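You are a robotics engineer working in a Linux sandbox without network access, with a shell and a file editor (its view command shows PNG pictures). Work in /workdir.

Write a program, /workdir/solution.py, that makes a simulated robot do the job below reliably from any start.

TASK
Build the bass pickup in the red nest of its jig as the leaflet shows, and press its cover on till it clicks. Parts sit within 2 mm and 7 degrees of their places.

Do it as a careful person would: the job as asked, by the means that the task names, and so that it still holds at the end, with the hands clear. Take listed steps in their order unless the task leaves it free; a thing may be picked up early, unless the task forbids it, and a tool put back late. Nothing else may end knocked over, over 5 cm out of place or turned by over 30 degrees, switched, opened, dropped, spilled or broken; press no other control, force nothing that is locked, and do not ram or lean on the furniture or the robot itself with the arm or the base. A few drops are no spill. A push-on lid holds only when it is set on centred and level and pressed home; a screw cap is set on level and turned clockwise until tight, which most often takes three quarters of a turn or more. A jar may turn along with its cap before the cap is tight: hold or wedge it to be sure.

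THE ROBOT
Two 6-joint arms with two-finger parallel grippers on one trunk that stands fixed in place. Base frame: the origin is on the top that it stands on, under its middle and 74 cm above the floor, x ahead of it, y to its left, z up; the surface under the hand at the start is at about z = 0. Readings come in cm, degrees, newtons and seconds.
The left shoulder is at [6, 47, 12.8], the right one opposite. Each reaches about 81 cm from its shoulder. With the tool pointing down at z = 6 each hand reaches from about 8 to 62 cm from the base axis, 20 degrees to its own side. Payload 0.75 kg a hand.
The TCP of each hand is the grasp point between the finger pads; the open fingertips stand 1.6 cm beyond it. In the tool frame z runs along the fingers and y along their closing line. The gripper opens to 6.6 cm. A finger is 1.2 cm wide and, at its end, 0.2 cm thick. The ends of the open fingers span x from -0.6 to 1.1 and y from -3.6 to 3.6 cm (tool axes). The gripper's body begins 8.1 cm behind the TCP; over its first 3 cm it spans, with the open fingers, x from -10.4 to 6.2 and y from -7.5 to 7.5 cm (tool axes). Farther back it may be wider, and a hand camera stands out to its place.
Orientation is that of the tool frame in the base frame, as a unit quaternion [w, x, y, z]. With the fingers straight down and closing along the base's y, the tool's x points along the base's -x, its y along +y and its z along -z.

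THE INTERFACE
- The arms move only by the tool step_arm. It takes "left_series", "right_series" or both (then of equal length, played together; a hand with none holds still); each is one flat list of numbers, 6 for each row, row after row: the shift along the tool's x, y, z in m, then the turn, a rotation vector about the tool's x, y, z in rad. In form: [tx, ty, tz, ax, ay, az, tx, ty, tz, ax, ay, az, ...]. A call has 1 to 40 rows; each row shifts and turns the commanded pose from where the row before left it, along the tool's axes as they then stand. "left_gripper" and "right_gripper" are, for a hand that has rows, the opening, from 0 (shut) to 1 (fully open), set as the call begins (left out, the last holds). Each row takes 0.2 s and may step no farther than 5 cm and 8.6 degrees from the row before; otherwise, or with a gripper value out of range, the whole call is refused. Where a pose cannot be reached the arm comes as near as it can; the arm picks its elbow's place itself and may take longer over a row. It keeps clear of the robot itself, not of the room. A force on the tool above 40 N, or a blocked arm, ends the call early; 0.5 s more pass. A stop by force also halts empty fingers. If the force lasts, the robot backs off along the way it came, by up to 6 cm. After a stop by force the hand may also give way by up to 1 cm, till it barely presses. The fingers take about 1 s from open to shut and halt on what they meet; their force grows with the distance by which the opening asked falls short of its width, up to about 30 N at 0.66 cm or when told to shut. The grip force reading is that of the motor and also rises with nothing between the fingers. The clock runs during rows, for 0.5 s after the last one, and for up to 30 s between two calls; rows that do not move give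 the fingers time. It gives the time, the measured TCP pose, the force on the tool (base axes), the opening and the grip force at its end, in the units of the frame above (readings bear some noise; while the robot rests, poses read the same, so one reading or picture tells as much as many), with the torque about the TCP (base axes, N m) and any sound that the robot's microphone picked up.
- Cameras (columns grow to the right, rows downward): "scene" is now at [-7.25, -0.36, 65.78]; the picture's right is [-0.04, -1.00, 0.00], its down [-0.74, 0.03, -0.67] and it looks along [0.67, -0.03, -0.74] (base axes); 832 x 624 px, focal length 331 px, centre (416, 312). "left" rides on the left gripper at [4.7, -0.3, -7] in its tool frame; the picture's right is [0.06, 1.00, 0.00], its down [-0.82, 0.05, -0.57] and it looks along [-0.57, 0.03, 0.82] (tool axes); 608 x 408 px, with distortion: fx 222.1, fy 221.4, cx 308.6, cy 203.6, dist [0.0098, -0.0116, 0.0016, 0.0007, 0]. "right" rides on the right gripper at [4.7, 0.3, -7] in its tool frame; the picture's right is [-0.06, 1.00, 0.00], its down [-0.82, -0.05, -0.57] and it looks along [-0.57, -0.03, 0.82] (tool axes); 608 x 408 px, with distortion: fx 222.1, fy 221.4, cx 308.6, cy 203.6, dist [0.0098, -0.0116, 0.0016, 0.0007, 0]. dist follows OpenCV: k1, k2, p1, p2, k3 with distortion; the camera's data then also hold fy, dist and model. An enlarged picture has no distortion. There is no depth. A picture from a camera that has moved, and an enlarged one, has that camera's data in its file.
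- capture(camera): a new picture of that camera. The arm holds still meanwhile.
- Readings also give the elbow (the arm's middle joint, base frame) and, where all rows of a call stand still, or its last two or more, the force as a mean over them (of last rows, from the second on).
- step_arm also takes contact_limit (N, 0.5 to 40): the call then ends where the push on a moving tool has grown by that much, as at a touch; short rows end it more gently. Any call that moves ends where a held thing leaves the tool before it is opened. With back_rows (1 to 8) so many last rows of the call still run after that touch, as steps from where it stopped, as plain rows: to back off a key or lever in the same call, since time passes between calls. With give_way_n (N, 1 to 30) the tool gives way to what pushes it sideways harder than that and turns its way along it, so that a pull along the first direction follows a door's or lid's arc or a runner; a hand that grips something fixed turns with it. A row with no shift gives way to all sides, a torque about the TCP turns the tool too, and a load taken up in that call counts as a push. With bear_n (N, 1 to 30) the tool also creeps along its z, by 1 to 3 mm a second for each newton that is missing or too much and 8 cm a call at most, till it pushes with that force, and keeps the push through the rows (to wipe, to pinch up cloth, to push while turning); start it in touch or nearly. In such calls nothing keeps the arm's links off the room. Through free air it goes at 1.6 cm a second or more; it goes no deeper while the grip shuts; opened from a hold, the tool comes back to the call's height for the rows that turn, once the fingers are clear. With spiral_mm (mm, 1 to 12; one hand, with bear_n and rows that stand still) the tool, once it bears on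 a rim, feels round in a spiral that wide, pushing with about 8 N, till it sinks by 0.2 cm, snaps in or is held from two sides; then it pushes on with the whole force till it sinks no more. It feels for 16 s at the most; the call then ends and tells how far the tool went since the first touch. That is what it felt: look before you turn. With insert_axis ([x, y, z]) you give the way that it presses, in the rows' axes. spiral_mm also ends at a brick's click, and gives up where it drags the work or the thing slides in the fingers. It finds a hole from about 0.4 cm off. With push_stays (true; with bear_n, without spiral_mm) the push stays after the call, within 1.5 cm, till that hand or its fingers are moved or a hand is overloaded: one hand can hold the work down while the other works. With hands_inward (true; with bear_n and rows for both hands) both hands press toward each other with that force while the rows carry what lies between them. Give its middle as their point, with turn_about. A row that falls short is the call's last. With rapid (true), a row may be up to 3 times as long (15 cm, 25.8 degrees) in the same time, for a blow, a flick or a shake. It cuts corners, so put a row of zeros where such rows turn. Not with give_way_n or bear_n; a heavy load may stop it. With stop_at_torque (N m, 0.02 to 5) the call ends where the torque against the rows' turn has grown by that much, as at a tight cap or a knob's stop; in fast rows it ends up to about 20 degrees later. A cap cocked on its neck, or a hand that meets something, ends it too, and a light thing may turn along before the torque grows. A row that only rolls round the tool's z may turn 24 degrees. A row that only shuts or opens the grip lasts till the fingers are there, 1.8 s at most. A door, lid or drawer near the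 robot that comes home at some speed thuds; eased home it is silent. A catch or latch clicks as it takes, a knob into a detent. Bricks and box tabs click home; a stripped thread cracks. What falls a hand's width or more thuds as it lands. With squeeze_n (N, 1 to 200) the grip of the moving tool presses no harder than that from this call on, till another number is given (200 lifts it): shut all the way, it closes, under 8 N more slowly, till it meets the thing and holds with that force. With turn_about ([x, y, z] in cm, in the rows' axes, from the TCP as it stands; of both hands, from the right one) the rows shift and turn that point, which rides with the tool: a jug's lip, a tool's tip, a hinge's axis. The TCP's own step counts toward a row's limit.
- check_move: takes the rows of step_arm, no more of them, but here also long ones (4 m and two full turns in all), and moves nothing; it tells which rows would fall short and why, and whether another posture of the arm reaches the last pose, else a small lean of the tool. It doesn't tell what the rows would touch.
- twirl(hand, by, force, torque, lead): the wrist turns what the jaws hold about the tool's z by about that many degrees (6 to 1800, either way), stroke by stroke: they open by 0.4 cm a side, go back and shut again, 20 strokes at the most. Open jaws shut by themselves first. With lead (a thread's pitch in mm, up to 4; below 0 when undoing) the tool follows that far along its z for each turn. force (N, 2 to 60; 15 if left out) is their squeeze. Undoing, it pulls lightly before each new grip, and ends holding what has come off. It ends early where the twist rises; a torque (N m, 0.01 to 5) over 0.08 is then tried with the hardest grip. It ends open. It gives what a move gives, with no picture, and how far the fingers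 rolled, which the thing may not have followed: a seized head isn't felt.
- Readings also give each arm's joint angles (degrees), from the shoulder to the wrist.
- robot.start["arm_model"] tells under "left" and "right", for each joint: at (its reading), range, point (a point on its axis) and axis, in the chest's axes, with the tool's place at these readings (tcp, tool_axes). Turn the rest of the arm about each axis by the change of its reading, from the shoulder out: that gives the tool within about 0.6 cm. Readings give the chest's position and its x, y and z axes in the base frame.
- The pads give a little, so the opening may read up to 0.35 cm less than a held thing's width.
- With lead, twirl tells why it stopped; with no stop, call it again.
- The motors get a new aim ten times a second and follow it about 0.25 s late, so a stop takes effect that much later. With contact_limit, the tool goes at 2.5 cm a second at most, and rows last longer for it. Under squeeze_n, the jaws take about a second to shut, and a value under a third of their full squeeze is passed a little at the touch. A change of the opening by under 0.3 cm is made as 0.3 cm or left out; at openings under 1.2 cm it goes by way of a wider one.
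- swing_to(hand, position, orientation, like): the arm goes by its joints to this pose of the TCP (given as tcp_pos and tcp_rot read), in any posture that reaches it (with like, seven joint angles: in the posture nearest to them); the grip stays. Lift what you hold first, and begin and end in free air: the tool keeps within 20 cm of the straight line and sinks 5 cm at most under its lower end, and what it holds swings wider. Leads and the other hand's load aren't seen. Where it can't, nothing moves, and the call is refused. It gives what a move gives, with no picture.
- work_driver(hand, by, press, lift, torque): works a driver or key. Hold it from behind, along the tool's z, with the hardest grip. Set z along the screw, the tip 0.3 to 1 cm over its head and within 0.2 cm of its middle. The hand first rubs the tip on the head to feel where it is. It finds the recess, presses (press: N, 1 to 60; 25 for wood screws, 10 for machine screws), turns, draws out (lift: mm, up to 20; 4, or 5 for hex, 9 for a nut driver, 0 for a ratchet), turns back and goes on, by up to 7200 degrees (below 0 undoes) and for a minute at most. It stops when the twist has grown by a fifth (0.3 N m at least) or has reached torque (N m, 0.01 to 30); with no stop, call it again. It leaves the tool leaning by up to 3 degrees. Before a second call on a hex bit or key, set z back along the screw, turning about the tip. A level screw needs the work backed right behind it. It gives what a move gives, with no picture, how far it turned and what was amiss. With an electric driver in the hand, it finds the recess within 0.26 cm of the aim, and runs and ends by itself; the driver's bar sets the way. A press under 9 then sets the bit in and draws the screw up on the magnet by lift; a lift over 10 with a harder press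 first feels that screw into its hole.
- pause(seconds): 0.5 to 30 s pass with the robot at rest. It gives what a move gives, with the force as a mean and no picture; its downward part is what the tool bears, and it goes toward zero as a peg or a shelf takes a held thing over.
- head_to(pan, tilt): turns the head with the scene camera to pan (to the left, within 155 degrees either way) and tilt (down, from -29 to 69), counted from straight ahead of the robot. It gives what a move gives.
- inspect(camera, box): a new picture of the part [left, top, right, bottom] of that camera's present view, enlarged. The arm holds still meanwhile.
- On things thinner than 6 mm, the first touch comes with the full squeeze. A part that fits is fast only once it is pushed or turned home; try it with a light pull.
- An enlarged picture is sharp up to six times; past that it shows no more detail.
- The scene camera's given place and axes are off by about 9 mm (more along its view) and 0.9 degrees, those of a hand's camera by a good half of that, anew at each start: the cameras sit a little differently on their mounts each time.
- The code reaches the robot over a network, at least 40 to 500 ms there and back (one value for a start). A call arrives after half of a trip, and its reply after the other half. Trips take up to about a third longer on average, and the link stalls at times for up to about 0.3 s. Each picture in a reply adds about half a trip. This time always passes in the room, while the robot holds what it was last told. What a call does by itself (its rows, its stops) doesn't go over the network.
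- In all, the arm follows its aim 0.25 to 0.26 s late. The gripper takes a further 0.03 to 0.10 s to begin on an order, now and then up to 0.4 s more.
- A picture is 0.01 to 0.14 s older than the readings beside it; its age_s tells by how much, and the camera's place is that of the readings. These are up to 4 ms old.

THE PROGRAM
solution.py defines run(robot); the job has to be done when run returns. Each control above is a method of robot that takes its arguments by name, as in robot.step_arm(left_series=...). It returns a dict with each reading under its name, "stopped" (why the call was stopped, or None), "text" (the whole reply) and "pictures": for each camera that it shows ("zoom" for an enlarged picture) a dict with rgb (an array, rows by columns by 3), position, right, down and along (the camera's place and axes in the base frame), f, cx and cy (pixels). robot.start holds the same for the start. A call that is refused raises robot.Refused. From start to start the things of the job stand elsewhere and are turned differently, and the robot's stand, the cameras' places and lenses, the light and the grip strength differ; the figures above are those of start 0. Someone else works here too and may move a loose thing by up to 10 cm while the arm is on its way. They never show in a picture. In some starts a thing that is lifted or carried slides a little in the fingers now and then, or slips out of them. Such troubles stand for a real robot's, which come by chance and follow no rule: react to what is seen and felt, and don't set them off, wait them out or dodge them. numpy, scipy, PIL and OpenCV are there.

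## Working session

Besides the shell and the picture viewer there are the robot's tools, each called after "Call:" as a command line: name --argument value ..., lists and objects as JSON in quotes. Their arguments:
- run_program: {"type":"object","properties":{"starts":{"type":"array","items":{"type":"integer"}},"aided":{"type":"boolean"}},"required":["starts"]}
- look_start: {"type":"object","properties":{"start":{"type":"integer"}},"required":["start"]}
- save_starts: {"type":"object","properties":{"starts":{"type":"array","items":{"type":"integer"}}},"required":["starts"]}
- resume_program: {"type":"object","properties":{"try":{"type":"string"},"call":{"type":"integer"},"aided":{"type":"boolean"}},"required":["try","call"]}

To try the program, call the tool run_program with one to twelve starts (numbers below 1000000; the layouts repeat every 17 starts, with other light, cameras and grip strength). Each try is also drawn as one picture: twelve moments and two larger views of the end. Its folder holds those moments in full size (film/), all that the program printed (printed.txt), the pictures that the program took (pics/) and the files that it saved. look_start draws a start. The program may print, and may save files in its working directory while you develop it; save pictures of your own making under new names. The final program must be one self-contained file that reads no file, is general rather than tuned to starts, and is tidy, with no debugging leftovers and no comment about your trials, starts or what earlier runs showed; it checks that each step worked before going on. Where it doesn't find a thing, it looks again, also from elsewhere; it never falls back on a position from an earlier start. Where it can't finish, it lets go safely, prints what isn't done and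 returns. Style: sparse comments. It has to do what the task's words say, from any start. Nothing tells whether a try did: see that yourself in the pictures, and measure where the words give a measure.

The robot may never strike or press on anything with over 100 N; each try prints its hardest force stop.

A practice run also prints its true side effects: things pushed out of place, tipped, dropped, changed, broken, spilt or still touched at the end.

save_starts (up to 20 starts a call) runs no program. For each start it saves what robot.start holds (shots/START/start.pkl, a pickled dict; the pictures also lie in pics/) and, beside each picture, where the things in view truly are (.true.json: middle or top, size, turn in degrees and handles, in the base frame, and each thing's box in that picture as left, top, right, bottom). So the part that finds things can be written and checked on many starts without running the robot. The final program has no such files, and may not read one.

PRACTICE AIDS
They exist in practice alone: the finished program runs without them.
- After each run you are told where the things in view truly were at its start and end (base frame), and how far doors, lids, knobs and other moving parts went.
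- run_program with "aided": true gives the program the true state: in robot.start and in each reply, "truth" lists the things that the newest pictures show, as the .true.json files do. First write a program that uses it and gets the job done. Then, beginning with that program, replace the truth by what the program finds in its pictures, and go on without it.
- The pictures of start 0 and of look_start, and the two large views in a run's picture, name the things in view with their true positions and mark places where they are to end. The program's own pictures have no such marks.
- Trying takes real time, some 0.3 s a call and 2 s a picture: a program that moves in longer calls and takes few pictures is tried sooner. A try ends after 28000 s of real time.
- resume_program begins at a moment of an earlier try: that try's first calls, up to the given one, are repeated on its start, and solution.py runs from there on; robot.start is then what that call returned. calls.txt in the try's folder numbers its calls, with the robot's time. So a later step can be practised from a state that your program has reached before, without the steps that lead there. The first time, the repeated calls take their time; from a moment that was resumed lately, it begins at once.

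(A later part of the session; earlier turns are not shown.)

```bash
cd /workdir; cat src/g_rig.py src/h_survey.py
```

```text
# ---------------------------------------------------------------- calibration from what the cameras see

class Head:
    """The scene camera, whose given pose has six errors."""

    def __init__(self):
        self.errors, self.doubt = np.zeros(6), spread(1.0, 1.0, 1.0, 1.0)

    def camera(self, given):
        return nudge(given, self.errors)

    def sensitivity(self, given, point):
        return lever(point - given[:3, 3])


class Thing:
    """Something that stands still: its pose, and what was believed of it before the cameras measured it."""

    def __init__(self, shape, T, doubt, relayed=False):
        self.shape, self.T, self.prior, self.doubt, self.relayed = shape, T, T, doubt, relayed


class Rig:
    """Finds the errors of the arms and cameras, and the poses of things, that best explain all sightings."""
    FLOOR = spread(0.025, 0.03, 0.2, 0.08)

    def __init__(self, eyes):
        self.eyes, self.things, self.sightings = eyes, [], []
        self.slots, self.size = {}, 0
        for eye in eyes:
            self.enter(eye, len(eye.errors))
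        self.solve()

    def enter(self, item, count):
        self.slots[item] = np.arange(self.size, self.size + count)
        self.size += count

    def doubt(self, eye, state, thing):
        """Covariance of the thing's pose as this eye will see it."""
        J, slots = eye.sensitivity(state, thing.T[:3, 3]), self.slots[eye]
        if thing in self.slots:
            J, slots = np.c_[J, -np.eye(6)], np.r_[slots, self.slots[thing]]
        own = 0 if thing in self.slots else thing.doubt
        return J @ self.covariance[np.ix_(slots, slots)] @ J.T + own + 4 * self.FLOOR

    def add(self, eye, state, view, thing, fit):
        """Takes in a sighting, and gives the thing's pose with the errors that are peculiar to this sighting."""
        if thing not in self.slots:
            self.enter(thing, 6)
            self.things.append(thing)
        (info, pull), local = fit.softened(self.FLOOR), both(view.camera).T
        self.sightings.append((eye, state, thing, inv(view.camera) @ fit.T, local @ info @ local.T, local @ pull))
        for robust in (False, True, True):
            self.solve(robust)
        camera = eye.camera(state)
        force = fit.info @ gap(camera @ inv(view.camera) @ fit.T, thing.T) + fit.pull
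        return nudge(thing.T, np.linalg.solve(fit.info + np.linalg.inv(2 * self.FLOOR), force))

    def solve(self, robust=False):
        A, b = np.zeros((self.size, self.size)), np.zeros(self.size)
        for item, slots in self.slots.items():
            hold = np.linalg.inv(item.doubt)
            A[np.ix_(slots, slots)] += hold
            b[slots] += hold @ (-item.errors if item in self.eyes else gap(item.prior, item.T))
        for eye, state, thing, seen, info, pull in self.sightings:
            camera = eye.camera(state)
            T, R = camera @ seen, both(camera)
            info = R @ info @ R.T
            force = info @ gap(T, thing.T) + R @ pull
            misfit = force @ np.linalg.solve(info + np.eye(6), force)
            weight = 1 / (1 + misfit / 15) if robust else 1.0
            J = np.c_[-eye.sensitivity(state, T[:3, 3]), np.eye(6)]
            slots = np.r_[self.slots[eye], self.slots[thing]]
            A[np.ix_(slots, slots)] += weight * J.T @ info @ J
            b[slots] += weight * J.T @ force
        self.covariance = np.linalg.inv(A)
        step = self.covariance @ b
        for eye in self.eyes:
            eye.errors = eye.errors + step[self.slots[eye]]
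        for thing in self.things:
            thing.T = nudge(thing.T, step[self.slots[thing]])


# ---------------------------------------------------------------- the survey of the table

TABLE_X, TABLE_Y = (1.0, 68.0), (-48.0, 54.0)
LEAFLET_LEAN, CLUTTER_HEIGHT = 20 * DEG, 7.2
ON_SIDE, ON_FLANK = about_y(90 * DEG), rot([90 * DEG, 0, 0])


def lies(shape, spot, view):
    """The poses in which a shape may lie at a level spot, the upright one first."""
    x, y, _ = carry(inv(spot), view.camera[:3, 3])
    fallen = {SPACER: [ON_FLANK], MAGNET: [ON_FLANK], COIL: [ON_FLANK],
              POLE: [about_z(np.arctan2(y, x) + turn * DEG) @ ON_SIDE for turn in range(-75, 90, 30)]}
    return [spot @ pose(UP * (np.abs(R) @ shape.size)[2] / 2 - R[:, 2] * shape.size[2] / 2, R)
            for R in [np.eye(3), *fallen.get(shape, [])]]


def mosaic(tiles):
    """Joins enlarged pictures of one camera."""
    f = np.mean([t["f"] for t in tiles])
    low = np.min([np.array([-t["cx"], -t["cy"]]) * f / t["f"] for t in tiles], 0)
    high = np.max([(np.array(t["rgb"].shape[1::-1]) - [t["cx"], t["cy"]]) * f / t["f"] for t in tiles], 0)
    size = tuple((high - low).astype(int))
    total = np.zeros((*size[::-1], 4), np.float32)
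    for t in tiles:
        k = f / t["f"]
        place = np.c_[k * np.eye(2), (k - 1) / 2 - low - k * np.array([t["cx"], t["cy"]])]
        rows, columns = (np.minimum(np.arange(n), np.arange(n)[::-1]) for n in t["rgb"].shape[:2])
        layer = np.dstack([t["rgb"], np.ones(t["rgb"].shape[:2])]) * np.minimum.outer(rows, columns)[..., None]
        total += cv2.warpAffine(layer.astype(np.float32), place, size)
    return {"rgb": (total[..., :3] / np.maximum(total[..., 3:], 1e-3)).astype(np.uint8), "f": f,
            "cx": -low[0], "cy": -low[1]}


def disc(radius):
    return cv2.getStructuringElement(cv2.MORPH_ELLIPSE, (2 * int(radius) + 1,) * 2)


def peaks(score, least, apart, most):
    score = score.copy()
    for _ in range(most):
        cell = np.unravel_index(score.argmax(), score.shape)
        if score[cell] < least:
            return
        yield cell, score[cell]
        cv2.circle(score, (int(cell[1]), int(cell[0])), int(apart), -1, -1)


class Survey(View):
    """A wide view of the table. Each thing found is struck out of the maps of colours."""

    def __init__(self, picture, camera, hulls=()):
        super().__init__(picture, camera)
        self.free = ~self.blot(hulls, 8)
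        self.scale = self.f / norm(camera[:3, 3] - self.on_level(self.size / 2, 0))
        light = np.log(self.light - 32)
        warmth, level = light[..., 0] - light[..., 2], light.mean(2)
        middle = self.on_table((8, 48), (-30, 40))
        warmth -= np.median(warmth[middle])
        level -= np.median(level[middle])
        wood = ((np.abs(warmth) < 0.15) & (np.abs(level) < 0.3) & self.free).astype(np.float32)
        window = (int(14 * self.scale),) * 2
        warmth, level = (m - cv2.blur(m * wood, window) / (cv2.blur(wood, window) + 0.02) for m in (warmth, level))
        self.level = level
        self.grey = ramp(-warmth, 0.1, 0.22)
        self.pale = ramp(level, 0.18, 0.36)
        self.red = (warmth > 0.4) & (light[..., 1] - light[..., 2] < 0.45 * (light[..., 0] - light[..., 1]))
        self.marked = (np.abs(warmth) > 0.2) | (level > 0.33)
        self.open = np.ones(self.free.shape, bool)
        self.paper = np.zeros(self.free.shape, bool)

    def on_table(self, xs, ys):
        """The pixels that show a rectangle of the table."""
        uv = np.stack(np.meshgrid(*(np.arange(n, dtype=np.float32) for n in self.size)), -1)
        x, y, _ = np.moveaxis(self.on_level(uv, 0), -1, 0)
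        return (x > xs[0]) & (x < xs[1]) & (y > ys[0]) & (y < ys[1]) & (self.ray(uv)[..., 2] < 0) & self.free

    def strike(self, shape, T):
        hulls = [carry(T, P) for P in shape.hull()]
        self.open = self.open & ~self.blot(hulls, 2)
        self.marked = self.marked & ~self.blot(hulls, int(0.5 * self.scale))

    def strike_big(self):
        """Strikes out what is too large to be a part: the leaflets and the robot."""
        table = self.on_table(TABLE_X, TABLE_Y)
        border = ~cv2.erode(table.astype(np.uint8), disc(3), borderValue=0).astype(bool)
        solid = cv2.morphologyEx(((self.grey > 0.5) & self.open & table).astype(np.uint8), cv2.MORPH_OPEN, disc(self.scale))
        for contour in cv2.findContours(solid, cv2.RETR_EXTERNAL, cv2.CHAIN_APPROX_SIMPLE)[0]:
            region = cv2.fillConvexPoly(np.zeros_like(solid), cv2.convexHull(contour), 1)
            if region.sum() > (8 if border[region > 0].any() else 200) * self.scale ** 2:
                region = cv2.dilate(region, disc(4)) > 0
                self.open &= ~region
                if np.median(self.level[region]) > 0:
                    self.paper |= region
        self.open &= ~border
        self.marked &= ~self.paper

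    def strike_long(self):
        """Strikes out pale wood that is too long to be a spacer."""
        pale = cv2.morphologyEx(((self.pale > 0.5) & self.open).astype(np.uint8), cv2.MORPH_OPEN, disc(2))
        for contour in cv2.findContours(pale, cv2.RETR_EXTERNAL, cv2.CHAIN_APPROX_SIMPLE)[0]:
            sides = cv2.minAreaRect(self.on_level(contour[:, 0], 1.0)[:, :2].astype(np.float32))[1]
            if max(sides) > 13:
                region = cv2.drawContours(np.zeros_like(pale), [contour], 0, 1, -1)
                self.open &= cv2.dilate(region, disc(0.3 * self.scale)) == 0

    def from_above(self, image, z, cell):
        x, y = np.meshgrid(np.arange(*TABLE_X, cell), np.arange(*TABLE_Y, cell), indexing="ij")
        uv = self.project(np.dstack([x, y, np.full(x.shape, z)]))
        return self.sample((image * self.open).astype(np.float32), uv) * self.shows(uv)

    def patches(self, shape, colour, most):
        """Level poses at which a patch of the colour has the shape's plan."""
        cell = float(np.clip(shape.size[1] / 8, 0.125, 0.3))
        above = self.from_above(colour, 0.75 * shape.solids[0][1], cell)
        axis = np.arange(-(count := int(norm(shape.size[:2]) / 2 / cell) + 6), count + 1) * cell
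        grid = np.stack(np.meshgrid(axis, axis, indexing="ij"), -1)
        yaws, scores = np.arange(0, np.pi, 5 * DEG), []
        for yaw in yaws:
            d = np.min([outline.distance(grid @ about_z(yaw)[:2, :2]) for outline, _ in shape.solids], 0)
            inside, ring = d < 0, (d > 0.2) & (d < 0.8)
            scores.append(cv2.filter2D(above, -1, inside / inside.sum() - ring / ring.sum()))
        best = np.argmax(scores, 0)
        return [(flat(TABLE_X[0] + i * cell, TABLE_Y[0] + j * cell, 0, yaws[best[i, j]]), score)
                for (i, j), score in peaks(np.max(scores, 0), 0.3, 0.4 * shape.size[0] / cell, most)]

    def jig(self):
        fits = [locate(self, [(JIG, HERE)], guess, spread(0.6, 1.0, 1.0, 3)) for guess, _ in self.patches(NEST, self.red, 3)]
        return max(fits, key=lambda fit: fit.score, default=None)

    def parts(self, shape, count, others, least):
        """The best matches of a shape, count at the most."""
        found = []
        if shape is SPACER:
            self.strike_long()
        for guess, colour in self.patches(shape, self.pale if shape in (COVER, SPACER) else self.grey, 4 * count):
            if sum(rank > 1.1 for rank, _ in found) >= count and colour < 0.6:
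                break
            near = neighbours(others, guess, shape.size[0] / 2 + 2)
            fits = [locate(self, [(shape, HERE)], T, spread(0.3, 0.2, 0.5, 3), near, 3) for T in lies(shape, guess, self)]
            fit = max(fits, key=lambda fit: fit.merit + 0.06 * (fit is fits[0]))
            if fit.score < 0.72 and colour > 0.6:
                leaning = locate(self, [(shape, HERE)], lifted(guess, 0.4), spread(0.4, 0.3, 6, 4), near, 3)
                fit = leaning if leaning.merit > fit.merit + 0.08 else fit
            if fit.score > least + 0.18 * (shape is SPACER):
                found.append((fit.score + 0.5 * colour, fit))
        fits = [fit for rank, fit in sorted(found, key=lambda item: -item[0])[:count] if rank > least + 0.4]
        for fit in fits:
            self.strike(shape, fit.T)
        return fits

    def known_edges(self, others):
        mask = np.zeros(self.free.shape, np.uint8)
        for k, (shape, T) in enumerate(others):
            i = visible(self, shape, T, neighbours(others[:k] + others[k + 1:], T, 7))
            for u, v in self.project(carry(T, shape.P[i])).astype(int).tolist():
                cv2.circle(mask, (u, v), int(0.17 * self.scale), 1, -1)
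        return mask > 0

    def rummage(self, shape, others, allowed):
        """The best matches of a shape, lying anyhow, with the edges that the other things do not account for."""
        view = copy.copy(self)
        view.free, view.grains = self.on_table(TABLE_X, TABLE_Y) & ~self.known_edges(others), {}
        strength = ramp(np.linalg.norm(view.grain(1), axis=2), 0.25, 0.7)
        strength = cv2.GaussianBlur(strength, (0, 0), max(0.2 * shape.size[0], 0.5) * self.scale)
        pixels = [cell[::-1] for cell, _ in peaks(strength, 0.02, (0.25 * shape.size[0] + 1) * self.scale, 40)]
        found = []
        for uv in [uv for uv in pixels if allowed(self.on_level(uv, 1.0))][:7]:
            near = neighbours(others, pose(self.on_level(uv, 1.0)), shape.size[0] / 2 + 3)
            for yaw in [0] if shape is POLE else np.arange(9) * np.pi / 9:
                for T in lies(shape, flat(*self.on_level(uv, 1.0)[:2], 0, yaw), self):
                    for _ in range(2):
                        T = lifted(T, sunk_in(shape, T, near))
                        T[:3, 3] += self.on_level(uv, middle_of(shape, T)[2]) - middle_of(shape, T)
                    fit = locate(view, [(shape, HERE)], T, spread(0.4 + 0.09 * shape.size[0], 0.5, 8, 9), near, 2)
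                    if fit.score > 0.45 and fit.count > 0.55 * len(visible(self, shape, fit.T)) and sunk_in(shape, fit.T, near) < 0.3:
                        found.append((fit.score - shine_through(self, shape, fit.T, near) / 2, fit))
        trace("rummage", shape.name, *[np.r_[fit.T[:3, 3], e].round(2) for e, fit in sorted(found, key=lambda item: -item[0])[:3]])  #DEV
        return [fit for evidence, fit in sorted(found, key=lambda item: -item[0]) if evidence > 0.48]

    def matches(self, shape, count, others, least):
        return self.poles(count, others, least) if shape is POLE else self.parts(shape, count, others, least)

    def suspects(self, shape, others, allowed):
        """Fits of all that may be a lost part, the likelier first."""
        yield from copy.copy(self).matches(shape, 3, others, 0.41)
        yield from self.rummage(shape, others, allowed)

    def pole_spots(self, others):
        """Specks of grey on the wood, and edges on the jig or the rack that are not theirs: pixel, floor, strength."""
        specks = cv2.GaussianBlur(self.from_above(self.grey * ramp(self.level, -0.7, -0.4), 1.5, 0.125), (0, 0), 2.4)
        specks -= 2 * cv2.GaussianBlur(specks, (0, 0), 10)
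        for (i, j), strength in peaks(specks, 0.2, 9, 16):
            yield self.project([TABLE_X[0] + i * 0.125, TABLE_Y[0] + j * 0.125, 1.5]), 0.0, strength
        for shape, T in others:
            if shape in (JIG, RACK):
                strange = self.blot([carry(T, shape.hull()[0])]) & ~self.known_edges(neighbours(others, T, 9))
                energy = cv2.GaussianBlur(np.linalg.norm(self.grain(1), axis=2) * strange, (0, 0), 0.5 * self.scale)
                for (v, u), strength in peaks(energy, 0.17, 1.5 * self.scale, 4):
                    yield np.array([u, v]), shape.solids[0][1], min(strength + 0.1, 0.45)

    def poles(self, count, others, least):
        found = []
        for uv, floor, strength in self.pole_spots(others):
            x, y, _ = self.on_level(uv, floor + (1.2 if floor else POLE_HEIGHT))
            near = neighbours(others, flat(x, y), 3)
            guesses = [flat(x, y, floor)]
            if not floor and any(shape is JIG for shape, _ in near):
                guesses.append(flat(*self.on_level(uv, PLATE_TOP + POLE_HEIGHT)[:2], PLATE_TOP))
            fits = [locate(self, [(POLE, HERE)], T, spread(0.45 if floor else 0.2, 0.06, 1, 1), near, 2) for T in guesses]
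            if max(fit.score for fit in fits) < 0.62:
                guesses = lies(POLE, flat(*self.on_level(uv, floor + 0.8)[:2], floor), self)[1:]
                fits += [locate(self, [(POLE, HERE)], T, spread(0.3, 0.06, 1, 12), near, 3) for T in guesses]
            fits = [fit for fit in fits if supported(POLE, fit.T, near)]
            if fits:
                fit = max(fits, key=lambda fit: fit.merit - 0.06 * (lean_of(fit.T) > 1))
                found.append((fit.merit + 2 * strength, fit))
        kept = []
        for rank, fit in sorted(found, key=lambda item: -item[0]):
            apart = all(norm(middle_of(POLE, fit.T) - middle_of(POLE, other.T)) > 1.2 for other in kept)
            if rank > 0.2 + 2.4 * least and apart and len(kept) < count:
                kept.append(fit)
                self.strike(POLE, fit.T)
        return kept

    def covers(self, mask, P):
        u = np.clip(self.project(P), 0, self.size - 1).astype(int)
        return mask[u[:, 1], u[:, 0]]

    def in_leaflet(self, P, margin=0.7):
        behind = P * [1, 1, 0] - np.outer(P[:, 2], [np.tan(LEAFLET_LEAN), 0, 0]) + [margin, 0, 0]
        behind[:, 0] = np.minimum(behind[:, 0], TABLE_X[1] - 2)
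        return self.covers(self.paper, behind)

    def crowded(self, P):
        """Which points may lie in the leaflets, or in things that have no model."""
        low = (P[:, 2] < CLUTTER_HEIGHT) & self.covers(self.marked, P) & self.covers(self.marked, P * [1, 1, 0])
        return low | self.in_leaflet(P)


def middle_of(shape, T):
    return carry(T, UP * shape.size[2] / 2)


def neighbours(placed, T, reach):
    return [(shape, U) for shape, U in placed if shape.distance(carry(inv(U), T[:3, 3])) < reach]


def foot_of(shape, T):
    return middle_of(shape, T) - UP * (np.abs(T[2, :3]) @ shape.size) / 2


def sunk_in(shape, T, others):
    """How deep the lower side of a thing at T lies in the table or in others; below zero if it is above them."""
    P = carry(T, np.vstack(shape.hull(0.4)))
    depths = [other.height_at(Q := carry(inv(U), P)) - Q[:, 2] for other, U in others]
    return np.percentile(np.max([-P[:, 2], *depths], 0), 85)


def supported(shape, T, others):
    """Whether a thing at T stands on the table or on one of the others, and in none of them."""
    middle, foot = middle_of(shape, T), foot_of(shape, T)
    room = [other.distance(carry(inv(U), [middle, foot])) for other, U in others]
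    return all(a > 0.2 and b > -0.25 for a, b in room) and min([foot[2]] + [b for _, b in room]) < 0.25
```

```bash
cd /workdir; cat src/i_plan.py; cat src/dev.py src/dev2.py
```

```text
# ---------------------------------------------------------------- planning grasps and paths

def flank_of(shape):
    return pose((0, -shape.size[1] / 2, shape.size[2] / 2), ON_FLANK.T)


# Grips per shape: frame, width, heights of the fingertips with their cost and most lean, shifts with their cost.
GRIPS = {
    BASE: [(HERE, 4.8, [(0.27, 0, 16)], {0: 0, 0.8: 0.3, 1.5: 0.6, 2.5: 1.5})],
    MAGNET: [(HERE, 1.19, [(0.42, 0, 35), (0.22, 0.8, 45)], {0: 0, 1: 0.4, 2: 1.2}),
             (flank_of(MAGNET), 0.9, [(0.62, 0, 25)], {0: 0, 1: 0.4, 2: 1.2})],
    SPACER: [(HERE, 0.495, [(0.42, 0, 35)], {0: 0, 1: 0.2, 2: 0.6, 2.6: 1.2}),
             (flat(0, 0, 0, 90 * DEG), 6.0, [(0.42, 1.5, 55), (0.2, 1.6, 55), (0, 1.7, 55)], {0: 0, 0.25: 0.3})],
    COIL: [(HERE, 2.3, [(0.5, 0, 45), (0.88, 0.6, 25)], {0: 0, 1: 0.4, 2: 1.0, 2.8: 1.8}),
           (flank_of(COIL), 1.2, [(0.9, 0, 25)], {0: 0, 1: 0.4, 2: 1.0})],
    POLE: [(HERE, 0.95, [(1.15, 0, 55), (1.45, 0.5, 55)], {0: 0, 0.2: 0.6}),
           (flank_of(POLE), POLE_HEIGHT, [(0.25, 0, 16)], {0: 0, 0.35: 0.4})],
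    COVER: [(HERE, 5.3, [(1.0, 0, 45), (1.55, 0.5, 45)], {0: 0, 1: 0.3, 2: 0.9, 3: 1.8})]}
SQUEEZES = {BASE: 30, COIL: 24, MAGNET: 24}
LEANS = (0, 8, 16, 25, 35, 45, 55)
SPARES = ((1.0, 0), (0.6, 0.4), (0.35, 1.0))
NO_LOAD = np.zeros((0, 3))
TURN_OVER = rot([np.pi, 0, 0])
BODY = np.array([[x, y, z] for x in (-3.5, 0, 3.5) for y in np.linspace(-7.5, 7.5, 7) for z in (9.7, 13)]
                + [[x, y, z] for x, low in ((-10.4, 10.5), (-8, 9.7), (-5.5, 9.7), (6.2, 8.5)) for y in (-2.8, 0, 2.8)
                   for z in (low, 13.5)]
                + [[x, y, z] for x in (-3, 3) for y in (-3, 3) for z in (17, 21)])


@functools.cache
def finger_points(opening):
    corners = np.vstack(finger_hulls(opening, (0, 0.3, 0.7, 1.2, 2, 3, 4.2, 5.5))).reshape(-1, 4, 3)
    return np.vstack([corners[:, a] + t * (corners[:, b] - corners[:, a])
                      for a, b in ((0, 3), (1, 2)) for t in (0, 0.25, 0.5, 0.75, 1)])


@functools.cache
def grasps(shape):
    """Cost, width and pose of the hand in the part's frame, the best first."""
    found = []
    for frame, width, tips, shifts in GRIPS[shape]:
        for (tip, a, most), (shift, b), lean in itertools.product(tips, shifts.items(), LEANS):
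            for x, angle in itertools.product({shift, -shift}, {lean * DEG, -lean * DEG} if lean <= most else ()):
                G = pose((x - 0.15 * np.sin(angle), 0, tip + 0.5 * abs(np.sin(angle))), about_y(angle))
                cost = a + b + lean / (25 if shape is POLE else 12) * (1.3 if angle > 0 else 1)
                found.append((cost, width, frame @ G))
    return sorted(found, key=lambda grasp: grasp[0])


def likenesses(shape, T):
    """The poses that look the same as T."""
    turns = [flat(0, 0, 0, a) for a in np.linspace(0, 2 * np.pi, 16 if shape is POLE else 2, endpoint=False)]
    if lean_of(T) > 1:
        turns += [U @ pose(UP * shape.size[2], TURN_OVER) for U in turns]
    return [T @ U for U in turns]


def swung(T, G):
    """The poses into which fingers that close askew at G turn a bar that lies at T."""
    pivot = pose(carry(T, G[:3, 3]))
    return [pivot @ flat(0, 0, 0, angle * DEG) @ inv(pivot) @ T for angle in (-45, -25, 25, 45)]


def on_edge(shape, T):
    """A pose at T from which a part falls flat when it is let go of."""
    return T @ pose((0, -shape.size[1] / 2, 0)) @ pose(R=rot([45 * DEG, 0, 0])) @ pose((0, shape.size[1] / 2, 0))


def way_out(H):
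    """The steepest way that runs along the pads."""
    return UP - H[2, 1] * H[:3, 1]


def tightness(room):
    return np.inf if room < -0.04 else 3.0 * np.exp(-room / 0.13)


class Room:
    """What a hand has to keep clear of."""

    def __init__(self, placed, survey, arms, failures):
        self.placed, self.survey, self.failures = placed, survey, failures
        self.inverses = [inv(T) for _, T in placed]
        self.middles = np.array([T[:3, 3] for _, T in placed])
        self.radii = np.array([norm(shape.size) / 2 + 2.5 for shape, _ in placed])
        self.columns = [((0, 0), 3.2, 99), ((0, 0), 5.5, 2)]
        for arm in arms:
            self.columns += [(arm.chain.shoulder[:2], radius, top) for radius, top in ((6.5, 16), (10.8, 13), (12, 8))]

    def gaps(self, P):
        """How far the points are beside and above each solid near them."""
        pairs = [(np.linalg.norm(P[:, :2] - middle, axis=1) - radius, P[:, 2] - top) for middle, radius, top in self.columns]
        off = np.linalg.norm(np.maximum(0, np.maximum(P.min(0) - self.middles, self.middles - P.max(0))), axis=1)
        for k in np.flatnonzero(off < self.radii):
            Q = carry(self.inverses[k], P)
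            pairs += [(outline.distance(Q[:, :2]), np.abs(Q[:, 2] - top / 2) - top / 2)
                      for outline, top in self.placed[k][0].solids]
        return np.hstack(pairs)

    def distance(self, P):
        return self.gaps(P).max(0).min()

    def crowding(self, P):
        return np.inf if self.survey.in_leaflet(P, -0.2).any() else 20 * self.survey.crowded(P).mean() ** 0.5

    def cost(self, H, opening, drops=(0.0,)):
        """The cost of having the hand at H, or at the best of some heights above it, and that height."""
        fingers, body = carry(H, finger_points(opening)), carry(H, BODY)
        if fingers[:, 2].min() < 0.03:
            return np.inf, 0.0
        beside, above = self.gaps(fingers)
        beside, above = beside[beside < 1], above[beside < 1]
        cost, drop = min((tightness(beside[above + drop < 0.05].min(initial=1)) + 2 * drop, drop) for drop in drops)
        if cost < np.inf:
            cost += tightness((min(self.distance(body), body[:, 2].min()) - 0.5) / 4)
            cost += self.crowding(np.vstack([fingers, body]))
            cost += sum(np.abs(H - F)[:3].max(0) @ [4, 4, 4, 1.5] < 1 for F in self.failures)
        return cost, drop

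    def passage(self, H, opening, load=NO_LOAD):
        """The cost of passing through a pose at speed."""
        P = carry(H, np.vstack([*finger_hulls(opening), BODY, load]))
        return 3 * max(0, 1.2 - self.distance(P)) + self.crowding(P - 0.7 * UP)


class Move:
    """A part's way in one grasp G to an end pose, which is a seat or a spot on the table. taken is its pose in the
    hand as it was gripped, play how far it may be from that, and held where it was last seen in the hand."""

    def __init__(self, cost, arm, G, width, part, start, opening, end, seat):
        self.cost, self.arm, self.G, self.width, self.part = cost, arm, G, width, part
        self.turn, self.opening, self.end, self.seat = inv(part.T) @ start, opening, end, seat
        self.shape, self.held = part.shape, inv(G)
        self.taken, self.play = self.held, np.array([0.06, 0.02, 0.04, 0.3 * DEG, 0.6 * DEG, 0.3 * DEG])


def loose_by(width):
    return min(max(width + 0.5, 1.25), WIDEST)


def cheapest(arm, poses, G, bend, rate, bound):
    """The pose, of some given as (cost, pose), that is best to hold in the grasp G: its cost, itself, and what else
    rate gives besides the cost of the hand's pose."""
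    best = (np.inf, None, None)
    poses = [(cost, T, T @ G) for cost, T in poses if cost < bound]
    poses = [(cost + 3 * abs(H[2, 1]) + arm.strain(H, bend * DEG), T, H) for cost, T, H in poses if H[2, 2] > 0.5]
    for strain, T, H in sorted(poses, key=lambda item: item[0]):
        if strain > min(bound, best[0] - 0.05):
            break
        cost, detail = rate(H)
        if strain + cost < best[0]:
            best = (strain + cost, T, detail)
    return best


def best_move(arms, rooms, ends, seat=None, bound=30.0):
    """The cheapest way to bring one of some parts, each given with the room round it, to one of the ends."""
    best, drops, bend = None, seat.drops if seat else (0.0,), 52 if seat else 42
    shape = next(iter(rooms)).shape
    for (grip, width, G), arm in itertools.product(grasps(shape), arms):
        if seat and lean_of(G) > 40 * DEG:
            continue
        swings = seat is None and shape in (MAGNET, SPACER) and G[1, 1] > 0.9
        put = None
        for part, room in rooms.items():
            def rate(H):
                across = width + swings * 3.1 * abs(H[:3, 1] @ part.T[:3, 0])
                openings = [(min(max(across + spare, 1.2 - extra / 4), WIDEST), extra) for spare, extra in SPARES]
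                return min((room.cost(H, opening)[0] + extra, opening) for opening, extra in openings)

            starts = [(0, T) for T in likenesses(shape, part.T)]
            starts += [(4, U) for _, T in starts if swings for U in swung(T, G)]
            if all((T @ G)[2, 2] < 0.5 for _, T in starts):
                continue
            if put is None:
                put = cheapest(arm, ends, G, bend, lambda H: room.cost(H, loose_by(width), drops), bound - grip)
            take = cheapest(arm, starts, G, 38, rate, bound - grip - put[0])
            if grip + put[0] + take[0] < bound - 0.05:
                bound = grip + put[0] + take[0]
                best = Move(bound, arm, G, width, part, *take[1:], put[1], seat)
    return best
import pickle as _pickle, cv2 as _cv2
class Logged:
    """Development wrapper: records every call and picture."""
    def __init__(s, robot):
        s._r = robot; s.start = robot.start; s.Refused = robot.Refused; s.log = []; s.n = 0; s.tag = ''; s.truth = []
        s._f = open('log.pkl', 'wb'); s._put('start', {}, robot.start)
    def _put(s, name, k, r):
        q = {a: b for a, b in r.items() if a != 'pictures'}; q['pictures'] = {}
        for c, p in r.get('pictures', {}).items():
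            q['pictures'][c] = {a: b for a, b in p.items() if a != 'rgb'}
            q['pictures'][c]['file'] = f'p{s.n:04d}_{c}.jpg'
            _cv2.imwrite(f'p{s.n:04d}_{c}.jpg', p['rgb'][:, :, ::-1], [1, 97, _cv2.IMWRITE_JPEG_SAMPLING_FACTOR, _cv2.IMWRITE_JPEG_SAMPLING_FACTOR_444])
            p['n'] = s.n
        if r.get('truth'): s.truth = r['truth']
        _pickle.dump((s.n, name, k, q, s.tag), s._f); s._f.flush(); s.n += 1
    def note(s, name, data):
        _pickle.dump((s.n, 'note', name, data, s.tag), s._f); s._f.flush()
    def __getattr__(s, name):
        def call(**k):
            r = getattr(s._r, name)(**k); s._put(name, k, r); return r
        return call

LOUD = 1
_R = None
def trace(*a, level=1):
    s = ' '.join(np.array2string(np.asarray(x, float), precision=2, suppress_small=True, separator=' ') if isinstance(x, np.ndarray)
                 else f'{x:.2f}' if isinstance(x, float) else str(x) for x in a)
    if _R is not None:
        with open('trace.txt', 'a') as f: f.write(f'{_R.n:4d} {s}\n')
    if level < LOUD: print(s)
def note(name, **data):
    if _R is not None: _R.note(name, data)
def true_near(p):
    if _R is None or not _R.truth: return ''
    t = min([t for t in _R.truth if 'centre' in t], key=lambda t: norm(np.array(t['centre']) - p))
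    return f"TRUE {t['name']} {(np.array(t['centre']) - p).round(2).tolist()} tilt {t.get('tilt')}"
_run = run
def run(robot):
    global _R
    import time, traceback
    _R = Logged(robot); t0 = time.time()
    try: _run(_R)
    except Exception:
        trace(traceback.format_exc()); print(traceback.format_exc()[-600:])
    print(f'calls {_R.n} real {time.time()-t0:.0f}s cpu {time.process_time():.0f}s')
```

```bash
cd /workdir; cat src/j_bench.py
```

```text
# ---------------------------------------------------------------- keeping track of the table

CARRY_HEIGHT = 6.3
LOOKOUTS = ((22, 14, 180), (22, -14, 180), (39, 22, 180), (39, -22, 180), (32, 4, 90), (32, -4, -90), (30, 28, 90), (30, -28, -90))
COIL_FLOOR = GROOVE_FLOOR + BAR_HEIGHT
SNUG = spread(0.045, 0.01, 0.1, 0.5)


class Seat:
    """Where a part belongs on its carrier, from how high above that the way is tight, and how far it may slide in
    by itself. Once the part is there, found is its pose on the jig."""

    def __init__(self, shape, carrier, U, entry, slide=0.0):
        self.shape, self.carrier, self.ideal, self.entry = shape, carrier, U, entry
        self.drops = np.arange(0, slide + 0.01, 0.05)
        self.found = None

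    def place(self):
        return self.ideal if self.carrier is None else self.carrier.found @ self.ideal

    def rests_on(self, other):
        return self is other or self.carrier is not None and self.carrier.rests_on(other)


def leaflet():
    """The seats, step by step."""
    base = Seat(BASE, None, flat(0, 0, NEST_FLOOR), NEST_TOP - NEST_FLOOR)
    bars = [Seat(shape, base, flat(0, y, GROOVE_FLOOR), BASE_TOP - GROOVE_FLOOR)
            for shape, y in ((MAGNET, 0), (SPACER, SIDE_GROOVE), (SPACER, -SIDE_GROOVE))]
    coils = [Seat(COIL, base, flat(0, ROW * y, COIL_FLOOR), PIN_TOP - COIL_FLOOR, 0.5) for y in SIDES]
    depth = COIL_FLOOR + COIL_HEIGHT - BASE_TOP
    poles = [Seat(POLE, coil, flat(x, 0, BASE_TOP - COIL_FLOOR), depth, 1.2) for coil in coils for x in HOLES]
    return [[base], bars[:1], bars[1:], coils, poles, [Seat(COVER, base, flat(0, 0, FLANGE), 2.25)]]


def corners(shape, T):
    return carry(T, shape.size * np.array(list(itertools.product((-0.5, 0.5), (-0.5, 0.5), (0, 1)))))


def at_height(H, z):
    return lifted(H, max(0, z - H[2, 3]))


def facing(arm, T):
    """The turn of a hand over T that leaves its wrist untwisted."""
    x, y, _ = arm.chain.shoulder - T[:3, 3]
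    return np.arctan2(y, x)


def square_to(arm, T, turn):
    """An upright hand at T, turned by this or the opposite angle against it."""
    return flat(*T[:3, 3], facing(arm, T) + wrap(yaw_of(T) + turn - facing(arm, T), np.pi))


class Bench:
    """What the robot knows of the table, and its ways of looking at it."""

    def __init__(self, robot):
        self.robot, self.head = robot, Head()
        self.arms = [Arm(robot, side) for side in ("left", "right")]
        self.steps = leaflet()
        self.jig = self.rig = self.survey = self.given = self.lost_at = None
        self.things, self.failures, self.phantoms, self.calibrated = [], [], [], []

    def seated(self):
        return [seat for step in self.steps for seat in step if seat.found is not None]

    def vacant(self):
        return [seat for step in self.steps for seat in step if seat.found is None]

    def next_seats(self):
        """The vacant seats of the step that is due."""
        return [seat for seat in self.vacant() if any(seat in step and self.vacant()[0] in step for step in self.steps)]

    def missing(self, shape):
        wanted = [RACK, REST] + [seat.shape for seat in self.vacant()]
        return wanted.count(shape) - sum(thing.shape is shape for thing in self.things)

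    def lost(self):
        return [shape for shape in (BASE, MAGNET, SPACER, COIL, POLE, COVER) if self.missing(shape) > 0]

    def built(self, J, but=None):
        return [(JIG, J)] + [(seat.shape, J @ seat.found) for seat in self.seated() if seat is not but]

    def placed(self, but=None):
        return self.built(self.jig.T) + [(thing.shape, thing.T) for thing in self.things if thing is not but]

    def room(self, but=None):
        return Room(self.placed(but), self.survey, self.arms, self.failures)

    def nearest_arm(self, T):
        return min(self.arms, key=lambda arm: norm(arm.chain.shoulder - T[:3, 3]))

    def park(self, arm):
        side = np.sign(arm.chain.shoulder[1])
        H = flat(28 if side > 0 else 22, 50 * side, 22, np.pi)
        if norm(arm.hand()[:3, 3] - H[:3, 3]) > 6:
            hub = flat(27, 30 * side, 20, np.pi)
            arm.go(at_height(arm.hand(), 12), *([hub] if side * arm.hand()[1, 3] < 25 else []), H, pace=4.5)

    def travel(self, arm, goal, load=NO_LOAD, opening=None):
        """Takes a hand over the things to a pose above them, as low as the way is clear."""
        for other in self.arms:
            if other is not arm:
                self.park(other)
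        room, start, options = self.room(), arm.hand(), []
        for height, via_hub in itertools.product((CARRY_HEIGHT, 9.5, 13), (False, True)):
            goals = [at_height(start, height), at_height(goal, height), goal]
            if via_hub:
                goals[1:1] = [pose((27, 0.35 * arm.chain.shoulder[1], height), H[:3, :3]) for H in (start, goal)]
            cost = 0.1 * height + 0.5 * via_hub
            if cost < min([c for c, _ in options], default=np.inf):
                path = arm.route(goals[:-1])[len(arm.route(goals[:1])) - 1:]
                options.append((cost + max(room.passage(arm.hand(q), arm.width, load) for q in path), goals))
        cost, goals = min(options, key=lambda option: option[0])
        if cost > 15:
            raise Trouble("there is no clear way for the hand")
        trace(" travel", cost, len(goals), goals[0][2, 3], level=2)  #DEV
        arm.go(*goals, pace=2.5 if len(load) else 4.0, opening=opening)

    def measure_fingers(self, arm):
        """Finds where the camera sits on the hand, from the fingers at two openings."""
        T, doubt = HERE, arm.doubt[6:12, 6:12]
        for opening in (WIDEST / 2, WIDEST):
            arm.grip(opening)
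            picture = self.robot.inspect(camera=arm.side, box=[194, 130, 424, 284])["pictures"]["zoom"]
            fit = locate(View(picture, arm.mount), [(finger_shape(arm.width), HERE)], T, doubt, tries=6)
            trace("fingers", arm.side, fit.score, gap(fit.T, HERE) * [1, 1, 1, 57, 57, 57])  #DEV
            T, doubt = fit.T, np.linalg.inv(np.linalg.inv(doubt) + fit.info)
        arm.mount, arm.doubt[6:12, 6:12] = inv(T) @ arm.mount, doubt + spread(0.02, 0.02, 0.1, 0.1)

    def calibrate(self, arm):
        """Looks at the jig from several postures, which tells the errors of the arm's readings."""
        out, seen = (self.jig.T[:3, 3] - arm.chain.shoulder)[:2], 0
        for turn, height, lean in ((0, 13, 0), (55, 10, 0), (0, 8, -20), (-55, 10, 0), (-20, 7, 12), (20, 7, 0)):
            H = flat(*self.jig.T[:2, 3], height, facing(arm, self.jig.T) + turn * DEG) @ pose(R=about_y(-lean * DEG))
            H[:2, 3] += H[:2, 0] * height * np.tan((14 - lean) * DEG) - unit(out) * max(0, norm(out) - 58)
            arm.go(at_height(arm.hand(), height), H, pace=4.5)
            seen += self.sight(arm, self.jig) is not None
        trace("errors", arm.side, arm.errors[:6] * 57)  #DEV
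        self.park(arm)
        if seen < 3:
            raise Trouble(f"the {arm.side} hand's camera does not show the jig")
        self.calibrated.append(arm)

    def overview(self):
        """A sharp picture of the whole table."""
        self.robot.head_to(pan=0, tilt=60)
        lens, tiles = self.robot.start["pictures"]["scene"], []
        size = np.array(lens["rgb"].shape[1::-1])
        for middle in itertools.product((-0.52, -0.05, 0.42), (-0.2, 0.17)):
            box = [np.clip(size / 2 + lens["f"] * (middle + side * np.array([0.297, 0.223])), 0, size) for side in SIDES]
            tiles.append(self.robot.inspect(camera="scene", box=np.ravel(box).astype(int).tolist())["pictures"]["zoom"])
        self.given = camera_pose(tiles[0])
        self.survey = Survey(mosaic(tiles), self.head.camera(self.given))

    def find_jig(self):
        fit = self.survey.jig()
        if fit is None or fit.score < 0.4:
            raise Trouble("the jig is not to be seen")
        self.jig = Thing(JIG, flat(*fit.T[:2, 3], 0, yaw_of(fit.T)), spread(5, 0.02, 0.05, 30))
        self.rig.add(self.head, self.given, self.survey, self.jig, fit)

    def misses(self, shape, T):
        """How often a close look has found no such thing there."""
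        return sum(other is shape and norm(middle_of(shape, T) - middle) < 1.5 for other, middle in self.phantoms)

    def is_possible(self, shape, T):
        """Whether a thing can lie at T: before the leaflets, and not inside anything."""
        inside = sunk_in(shape, T, neighbours(self.placed(), T, 6)) > 0.45
        return not inside and not self.survey.in_leaflet(middle_of(shape, T)[None]).any()

    def strike_known(self, survey):
        for shape, T in self.placed():
            survey.strike(shape, T)
        survey.strike_big()

    def find_parts(self):
        """Adds to the things those that are missing and that the survey shows clearly."""
        survey, sightings = self.survey, []
        survey.camera = self.head.camera(self.given)
        self.strike_known(survey)
        for shape in (RACK, BASE, COVER, COIL, REST, MAGNET, SPACER, POLE):
            if (count := self.missing(shape)) > 0:
                others = self.placed()
                fits = survey.matches(shape, count + sum(other is shape for other, _ in self.phantoms) // 2, others, 0.5)
                for fit in [fit for fit in fits if self.misses(shape, fit.T) < 2][:count]:
                    self.things.append(resting(shape, fit.T, others, 0.35))
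                    sightings.append((self.things[-1], fit))
                trace("found", shape.name, len(fits), "of", count, *[np.r_[fit.T[:3, 3], fit.score].round(1) for fit in fits])  #DEV
        for thing, fit in sightings:
            self.rig.add(self.head, self.given, survey, thing, fit)
        survey.camera = self.head.camera(self.given)

    def confirm(self, shape, T):
        """Takes a close look at what may be a lost part, and adds it to the things if it is one."""
        arm, room, (x, y, z) = self.nearest_arm(T), self.room(), middle_of(shape, T)
        poses = [arm.within_reach(flat(x, y, z + height, facing(arm, T) + turn * DEG))
                 for height in (6, 9) for turn in (0, 45, -45, 90, -90)]
        costs = [room.passage(H, WIDEST) + min(arm.strain(H, 0), 3) + 0.1 * H[2, 3] for H in poses]
        trace("SUSPECT", shape.name, T[:3, 3], lean_of(T), min(costs), true_near(middle_of(shape, T)))  #DEV
        try:
            if min(costs) < 7:
                self.travel(arm, poses[np.argmin(costs)], opening=WIDEST)
                self.find(arm, resting(shape, T, self.placed(), 0.35, near=0.6), 0.53)
                return self.survey.strike(shape, self.things[-1].T)
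        except Trouble:
            pass
        self.phantoms.append((shape, middle_of(shape, T)))

    def search(self, survey):
        """Follows up whatever in a wide view may be a lost part."""
        for shape in self.lost():
            for fit in survey.suspects(shape, self.placed(), lambda spot: not self.survey.in_leaflet(spot[None]).any()):
                if self.is_possible(shape, fit.T) and not self.misses(shape, fit.T):
                    self.confirm(shape, fit.T)
                if self.missing(shape) == 0:
                    break

    def look_round(self, x, y, height, yaw):
        """A wide view of a hand's camera, from high over a spot."""
        arm = self.nearest_arm(flat(x, y))
        self.travel(arm, flat(x, y, height, yaw), opening=WIDEST)
        size = np.array(arm.lens["rgb"].shape[1::-1])
        boxes = [np.r_[size * low, size * np.add(low, 0.42)] for low in itertools.product((0.1, 0.48), (0, 0.38))]
        tiles = [self.robot.inspect(camera=arm.side, box=box.astype(int).tolist())["pictures"]["zoom"] for box in boxes]
        note("tiles", side=arm.side, camera=arm.camera(arm.q), hulls=arm.finger_hulls(), placed=[(s.name, U) for s, U in self.placed()], lost=[s.name for s in self.lost()])  #DEV
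        survey = Survey(mosaic(tiles), arm.camera(arm.q), arm.finger_hulls())
        self.strike_known(survey)
        return survey

    def lookouts(self):
        """Poses to search from: over where a part left the hand, over the jig, and all over the table."""
        spots = [T for T in (self.lost_at, self.jig.T) if T is not None]
        near = [(*T[:2, 3], 14, facing(self.nearest_arm(T), T) + turn * DEG) for T in spots for turn in (45, -45)]
        far = [(x, y, 20, yaw * DEG) for x, y, yaw in LOOKOUTS]
        return near + far if self.seated() or self.lost_at is not None else far + near

    def take_stock(self, sure):
        """Takes the hands out of the way and finds anew all things but those that are sure."""
        for arm in self.arms:
            self.park(arm)
        if self.rig is None:
            for arm in self.arms:
                self.measure_fingers(arm)
            self.rig = Rig([self.head, *self.arms])
        self.overview()
        if self.jig is None:
            self.find_jig()
        for arm in self.arms:
            if arm not in self.calibrated:
                self.calibrate(arm)
        known, self.things = self.things, sure
        self.find_parts()
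        for old in known:
            same = [new for new in self.things if new.shape is old.shape and norm(middle_of(old.shape, new.T) - middle_of(old.shape, old.T)) < 1]
            if same:
                same[0].relayed = old.relayed
            elif self.missing(old.shape) > 0:
                self.things.append(old)
        self.search(self.survey)
        for lookout in self.lookouts():
            if self.lost():
                with contextlib.suppress(Trouble):
                    self.search(self.look_round(*lookout))
        self.phantoms, self.lost_at = [] if self.lost() else self.phantoms, None

    def fit(self, arm, thing, view, doubt, others=()):
        near = [(shape, U) for shape, U in neighbours(self.placed(thing), thing.T, thing.shape.size[0] / 2 + 2)
                if U is not thing.T]
        fit = locate(view, [(thing.shape, HERE)], thing.T, self.rig.doubt(arm, arm.q, thing) + doubt, [*near, *others])
        trace(" sight", thing.shape.name, fit.score, fit.count, fit.surprise, gap(fit.T, thing.T) * [10, 10, 10, 57, 57, 57])  #DEV
        note("fit", shape=thing.shape.name, T=fit.T, prior=thing.T, doubt=self.rig.doubt(arm, arm.q, thing) + doubt, camera=view.camera, others=[(s.name, U) for s, U in near + list(others)], score=fit.score)  #DEV
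        return fit

    def accept(self, arm, thing, view, fit):
        T = self.rig.add(arm, arm.q, view, thing, fit)
        view.camera = arm.camera(arm.q)
        return T

    def sight(self, arm, thing, view=None, others=(), least=0.45):
        """Measures a thing with a hand's camera, and gives its pose as it is from the arm's present posture."""
        if view is None:
            off = np.sqrt(np.linalg.eigvalsh(self.rig.doubt(arm, arm.q, thing)[:3, :3])[-1])
            away = norm(thing.T[:3, 3] - arm.camera(arm.q)[:3, 3])
            view = arm.look(corners(thing.shape, thing.T), 15 + 2.5 * off / away * arm.lens["f"])
        fit = self.fit(arm, thing, view, 0, others)
        return self.accept(arm, thing, view, fit) if fit.score > least else None

    def find(self, arm, part, least=0.47):
        """Measures a part from above. If it lies otherwise than was thought, notes it anew and gives no pose."""
        shape, view = part.shape, arm.look(corners(part.shape, part.T), 35)
        self.things = [thing for thing in self.things if thing is not part]
        fit = self.fit(arm, part, view, 0)
        rivals = [self.fit(arm, part, view, spread(0.5, 0.45, 4, 5))]
        if fit.score < 0.68:
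            rivals += [self.fit(arm, Thing(shape, T, spread(0.5, 0.06, 1, 12)), view, 0)
                       for T in lies(shape, flat(*foot_of(shape, part.T), yaw_of(part.T)), view)]
        best = max([fit] + [rival for rival in rivals if rival.count > 50 and self.is_possible(shape, rival.T)],
                   key=lambda rival: rival.score)
        if best.score < least:
            self.phantoms.append((shape, middle_of(shape, part.T)))
            raise Trouble(f"the {shape.name} is not where it was")
        as_thought = fit.score > best.score - 0.1
        self.things.append(part if as_thought else resting(shape, best.T, self.placed(), 0.2))
        T = self.accept(arm, self.things[-1], view, fit if as_thought else best)
        return T if as_thought else None

    def side_view(self, arm, height=CARRY_HEIGHT):
        """A slanting picture of the work from its long side."""
        H = square_to(arm, self.jig.T, np.pi / 2) @ pose((6, 0, height))
        self.travel(arm, H, opening=WIDEST)
        return arm.look(corners(JIG, self.jig.T), 0)

    def measure(self, view, J, seat, doubt, others=()):
        """Fits a part that is in or near its seat, given the jig's pose."""
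        prior = J @ (seat.place() if seat.found is None else seat.found)
        fit = locate(view, [(seat.shape, HERE)], prior, doubt, [*self.built(J, seat), *others])
        trace("  measure", seat.shape.name, fit.score, fit.count, fit.surprise, gap(inv(J) @ fit.T, seat.place()) * [10, 10, 10, 57, 57, 57])  #DEV
        note("fit", shape=seat.shape.name, T=fit.T, prior=prior, doubt=doubt, camera=view.camera, others=[(s.name, U) for s, U in [*self.built(J, seat), *others]], score=fit.score)  #DEV
        return fit

    def check(self, view, J, seat):
        """Notes a seat as filled if its part shows in it, all the way down. Gives the best fit of the part there."""
        snug, free = (self.measure(view, J, seat, doubt) for doubt in (SNUG, spread(0.15, 0.15 + seat.entry / 3, 3, 2)))
        through = shine_through(view, seat.shape, snug.T, self.built(J))
        rise = (corners(seat.shape, inv(J) @ free.T) - corners(seat.shape, seat.place()))[:, 2].max()
        if snug.score > max(0.52, 0.42 + through / 2) and (rise < 0.15 or snug.score > free.score - 0.03):
            self.record(seat, inv(J) @ snug.T)
        trace("CHECK", seat.shape.name, seat.found is not None, snug.score, through, free.score, rise, true_near(middle_of(seat.shape, J @ seat.place())))  #DEV
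        return free

    def review(self):
        """After a setback at the jig, sees which of the seats that are due are filled. Gives parts that lie astray there."""
        arm, astray = self.nearest_arm(self.jig.T), []
        self.park(arm)
        view = self.side_view(arm, 9)
        J = self.follow(arm, view)
        for seat in self.next_seats():
            fit, built = self.check(view, J, seat), self.built(J)
            if seat.shape is COVER:
                seat.found = None
            shown = fit.score - shine_through(view, seat.shape, fit.T, built) / 2
            if seat.found is None and shown > 0.55 and sunk_in(seat.shape, fit.T, built) < 0.15 and not astray:
                astray.append(Thing(seat.shape, fit.T, spread(0.1, 0.15, 2, 2)))
        return astray

    def record(self, seat, U):
        """Notes a seated part's pose on the jig; what it carries shifts along with it."""
        U = flat(*U[:2, 3], seat.place()[2, 3], yaw_of(U))
        if seat.found is not None:
            change = U @ inv(seat.found)
            for other in self.seated():
                if other.rests_on(seat):
                    other.found = change @ other.found
        seat.found = U

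    def follow(self, arm, view, seat=None, extra=()):
        """Measures the jig, and the parts that carry a seat, which have some play. Gives the jig's pose."""
        J = self.sight(arm, self.jig, view, extra, 0.4)
        J = self.jig.T if J is None else J
        for other in self.seated():
            if seat is not None and seat.carrier is not None and seat.carrier.rests_on(other):
                fit = self.measure(view, J, other, SNUG, extra)
                if fit.score > 0.45 and fit.count > 40:
                    self.record(other, inv(J) @ fit.T)
        return J


def resting(shape, T, others, slack, near=5.0):
    """A thing seen near T, which most likely lies flat on the table or on a fixture."""
    k = np.abs(T[2, :3]).argmax()
    middle, foot = middle_of(shape, T), foot_of(shape, T)[2]
    floors = [0] + [other.solids[0][1] for other, U in neighbours(others, T, 0.3) if other in (JIG, RACK)]
    floor = min(floors, key=lambda z: abs(z - foot))
    if abs(T[2, k]) < np.cos(2.5 * DEG) or abs(floor - foot) > slack:
        return Thing(shape, T, spread(near, 0.3, 4, 10 * near))
    R = rot(np.cross(T[:3, k] * np.sign(T[2, k]), UP)) @ T[:3, :3]
    T = pose(np.r_[middle[:2], floor + shape.size[k] / 2] - R[:, 2] * shape.size[2] / 2, R)
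    return Thing(shape, T, spread(near, 0.04, 0.7, 1 if shape is POLE and k == 2 else 10 * near))
```

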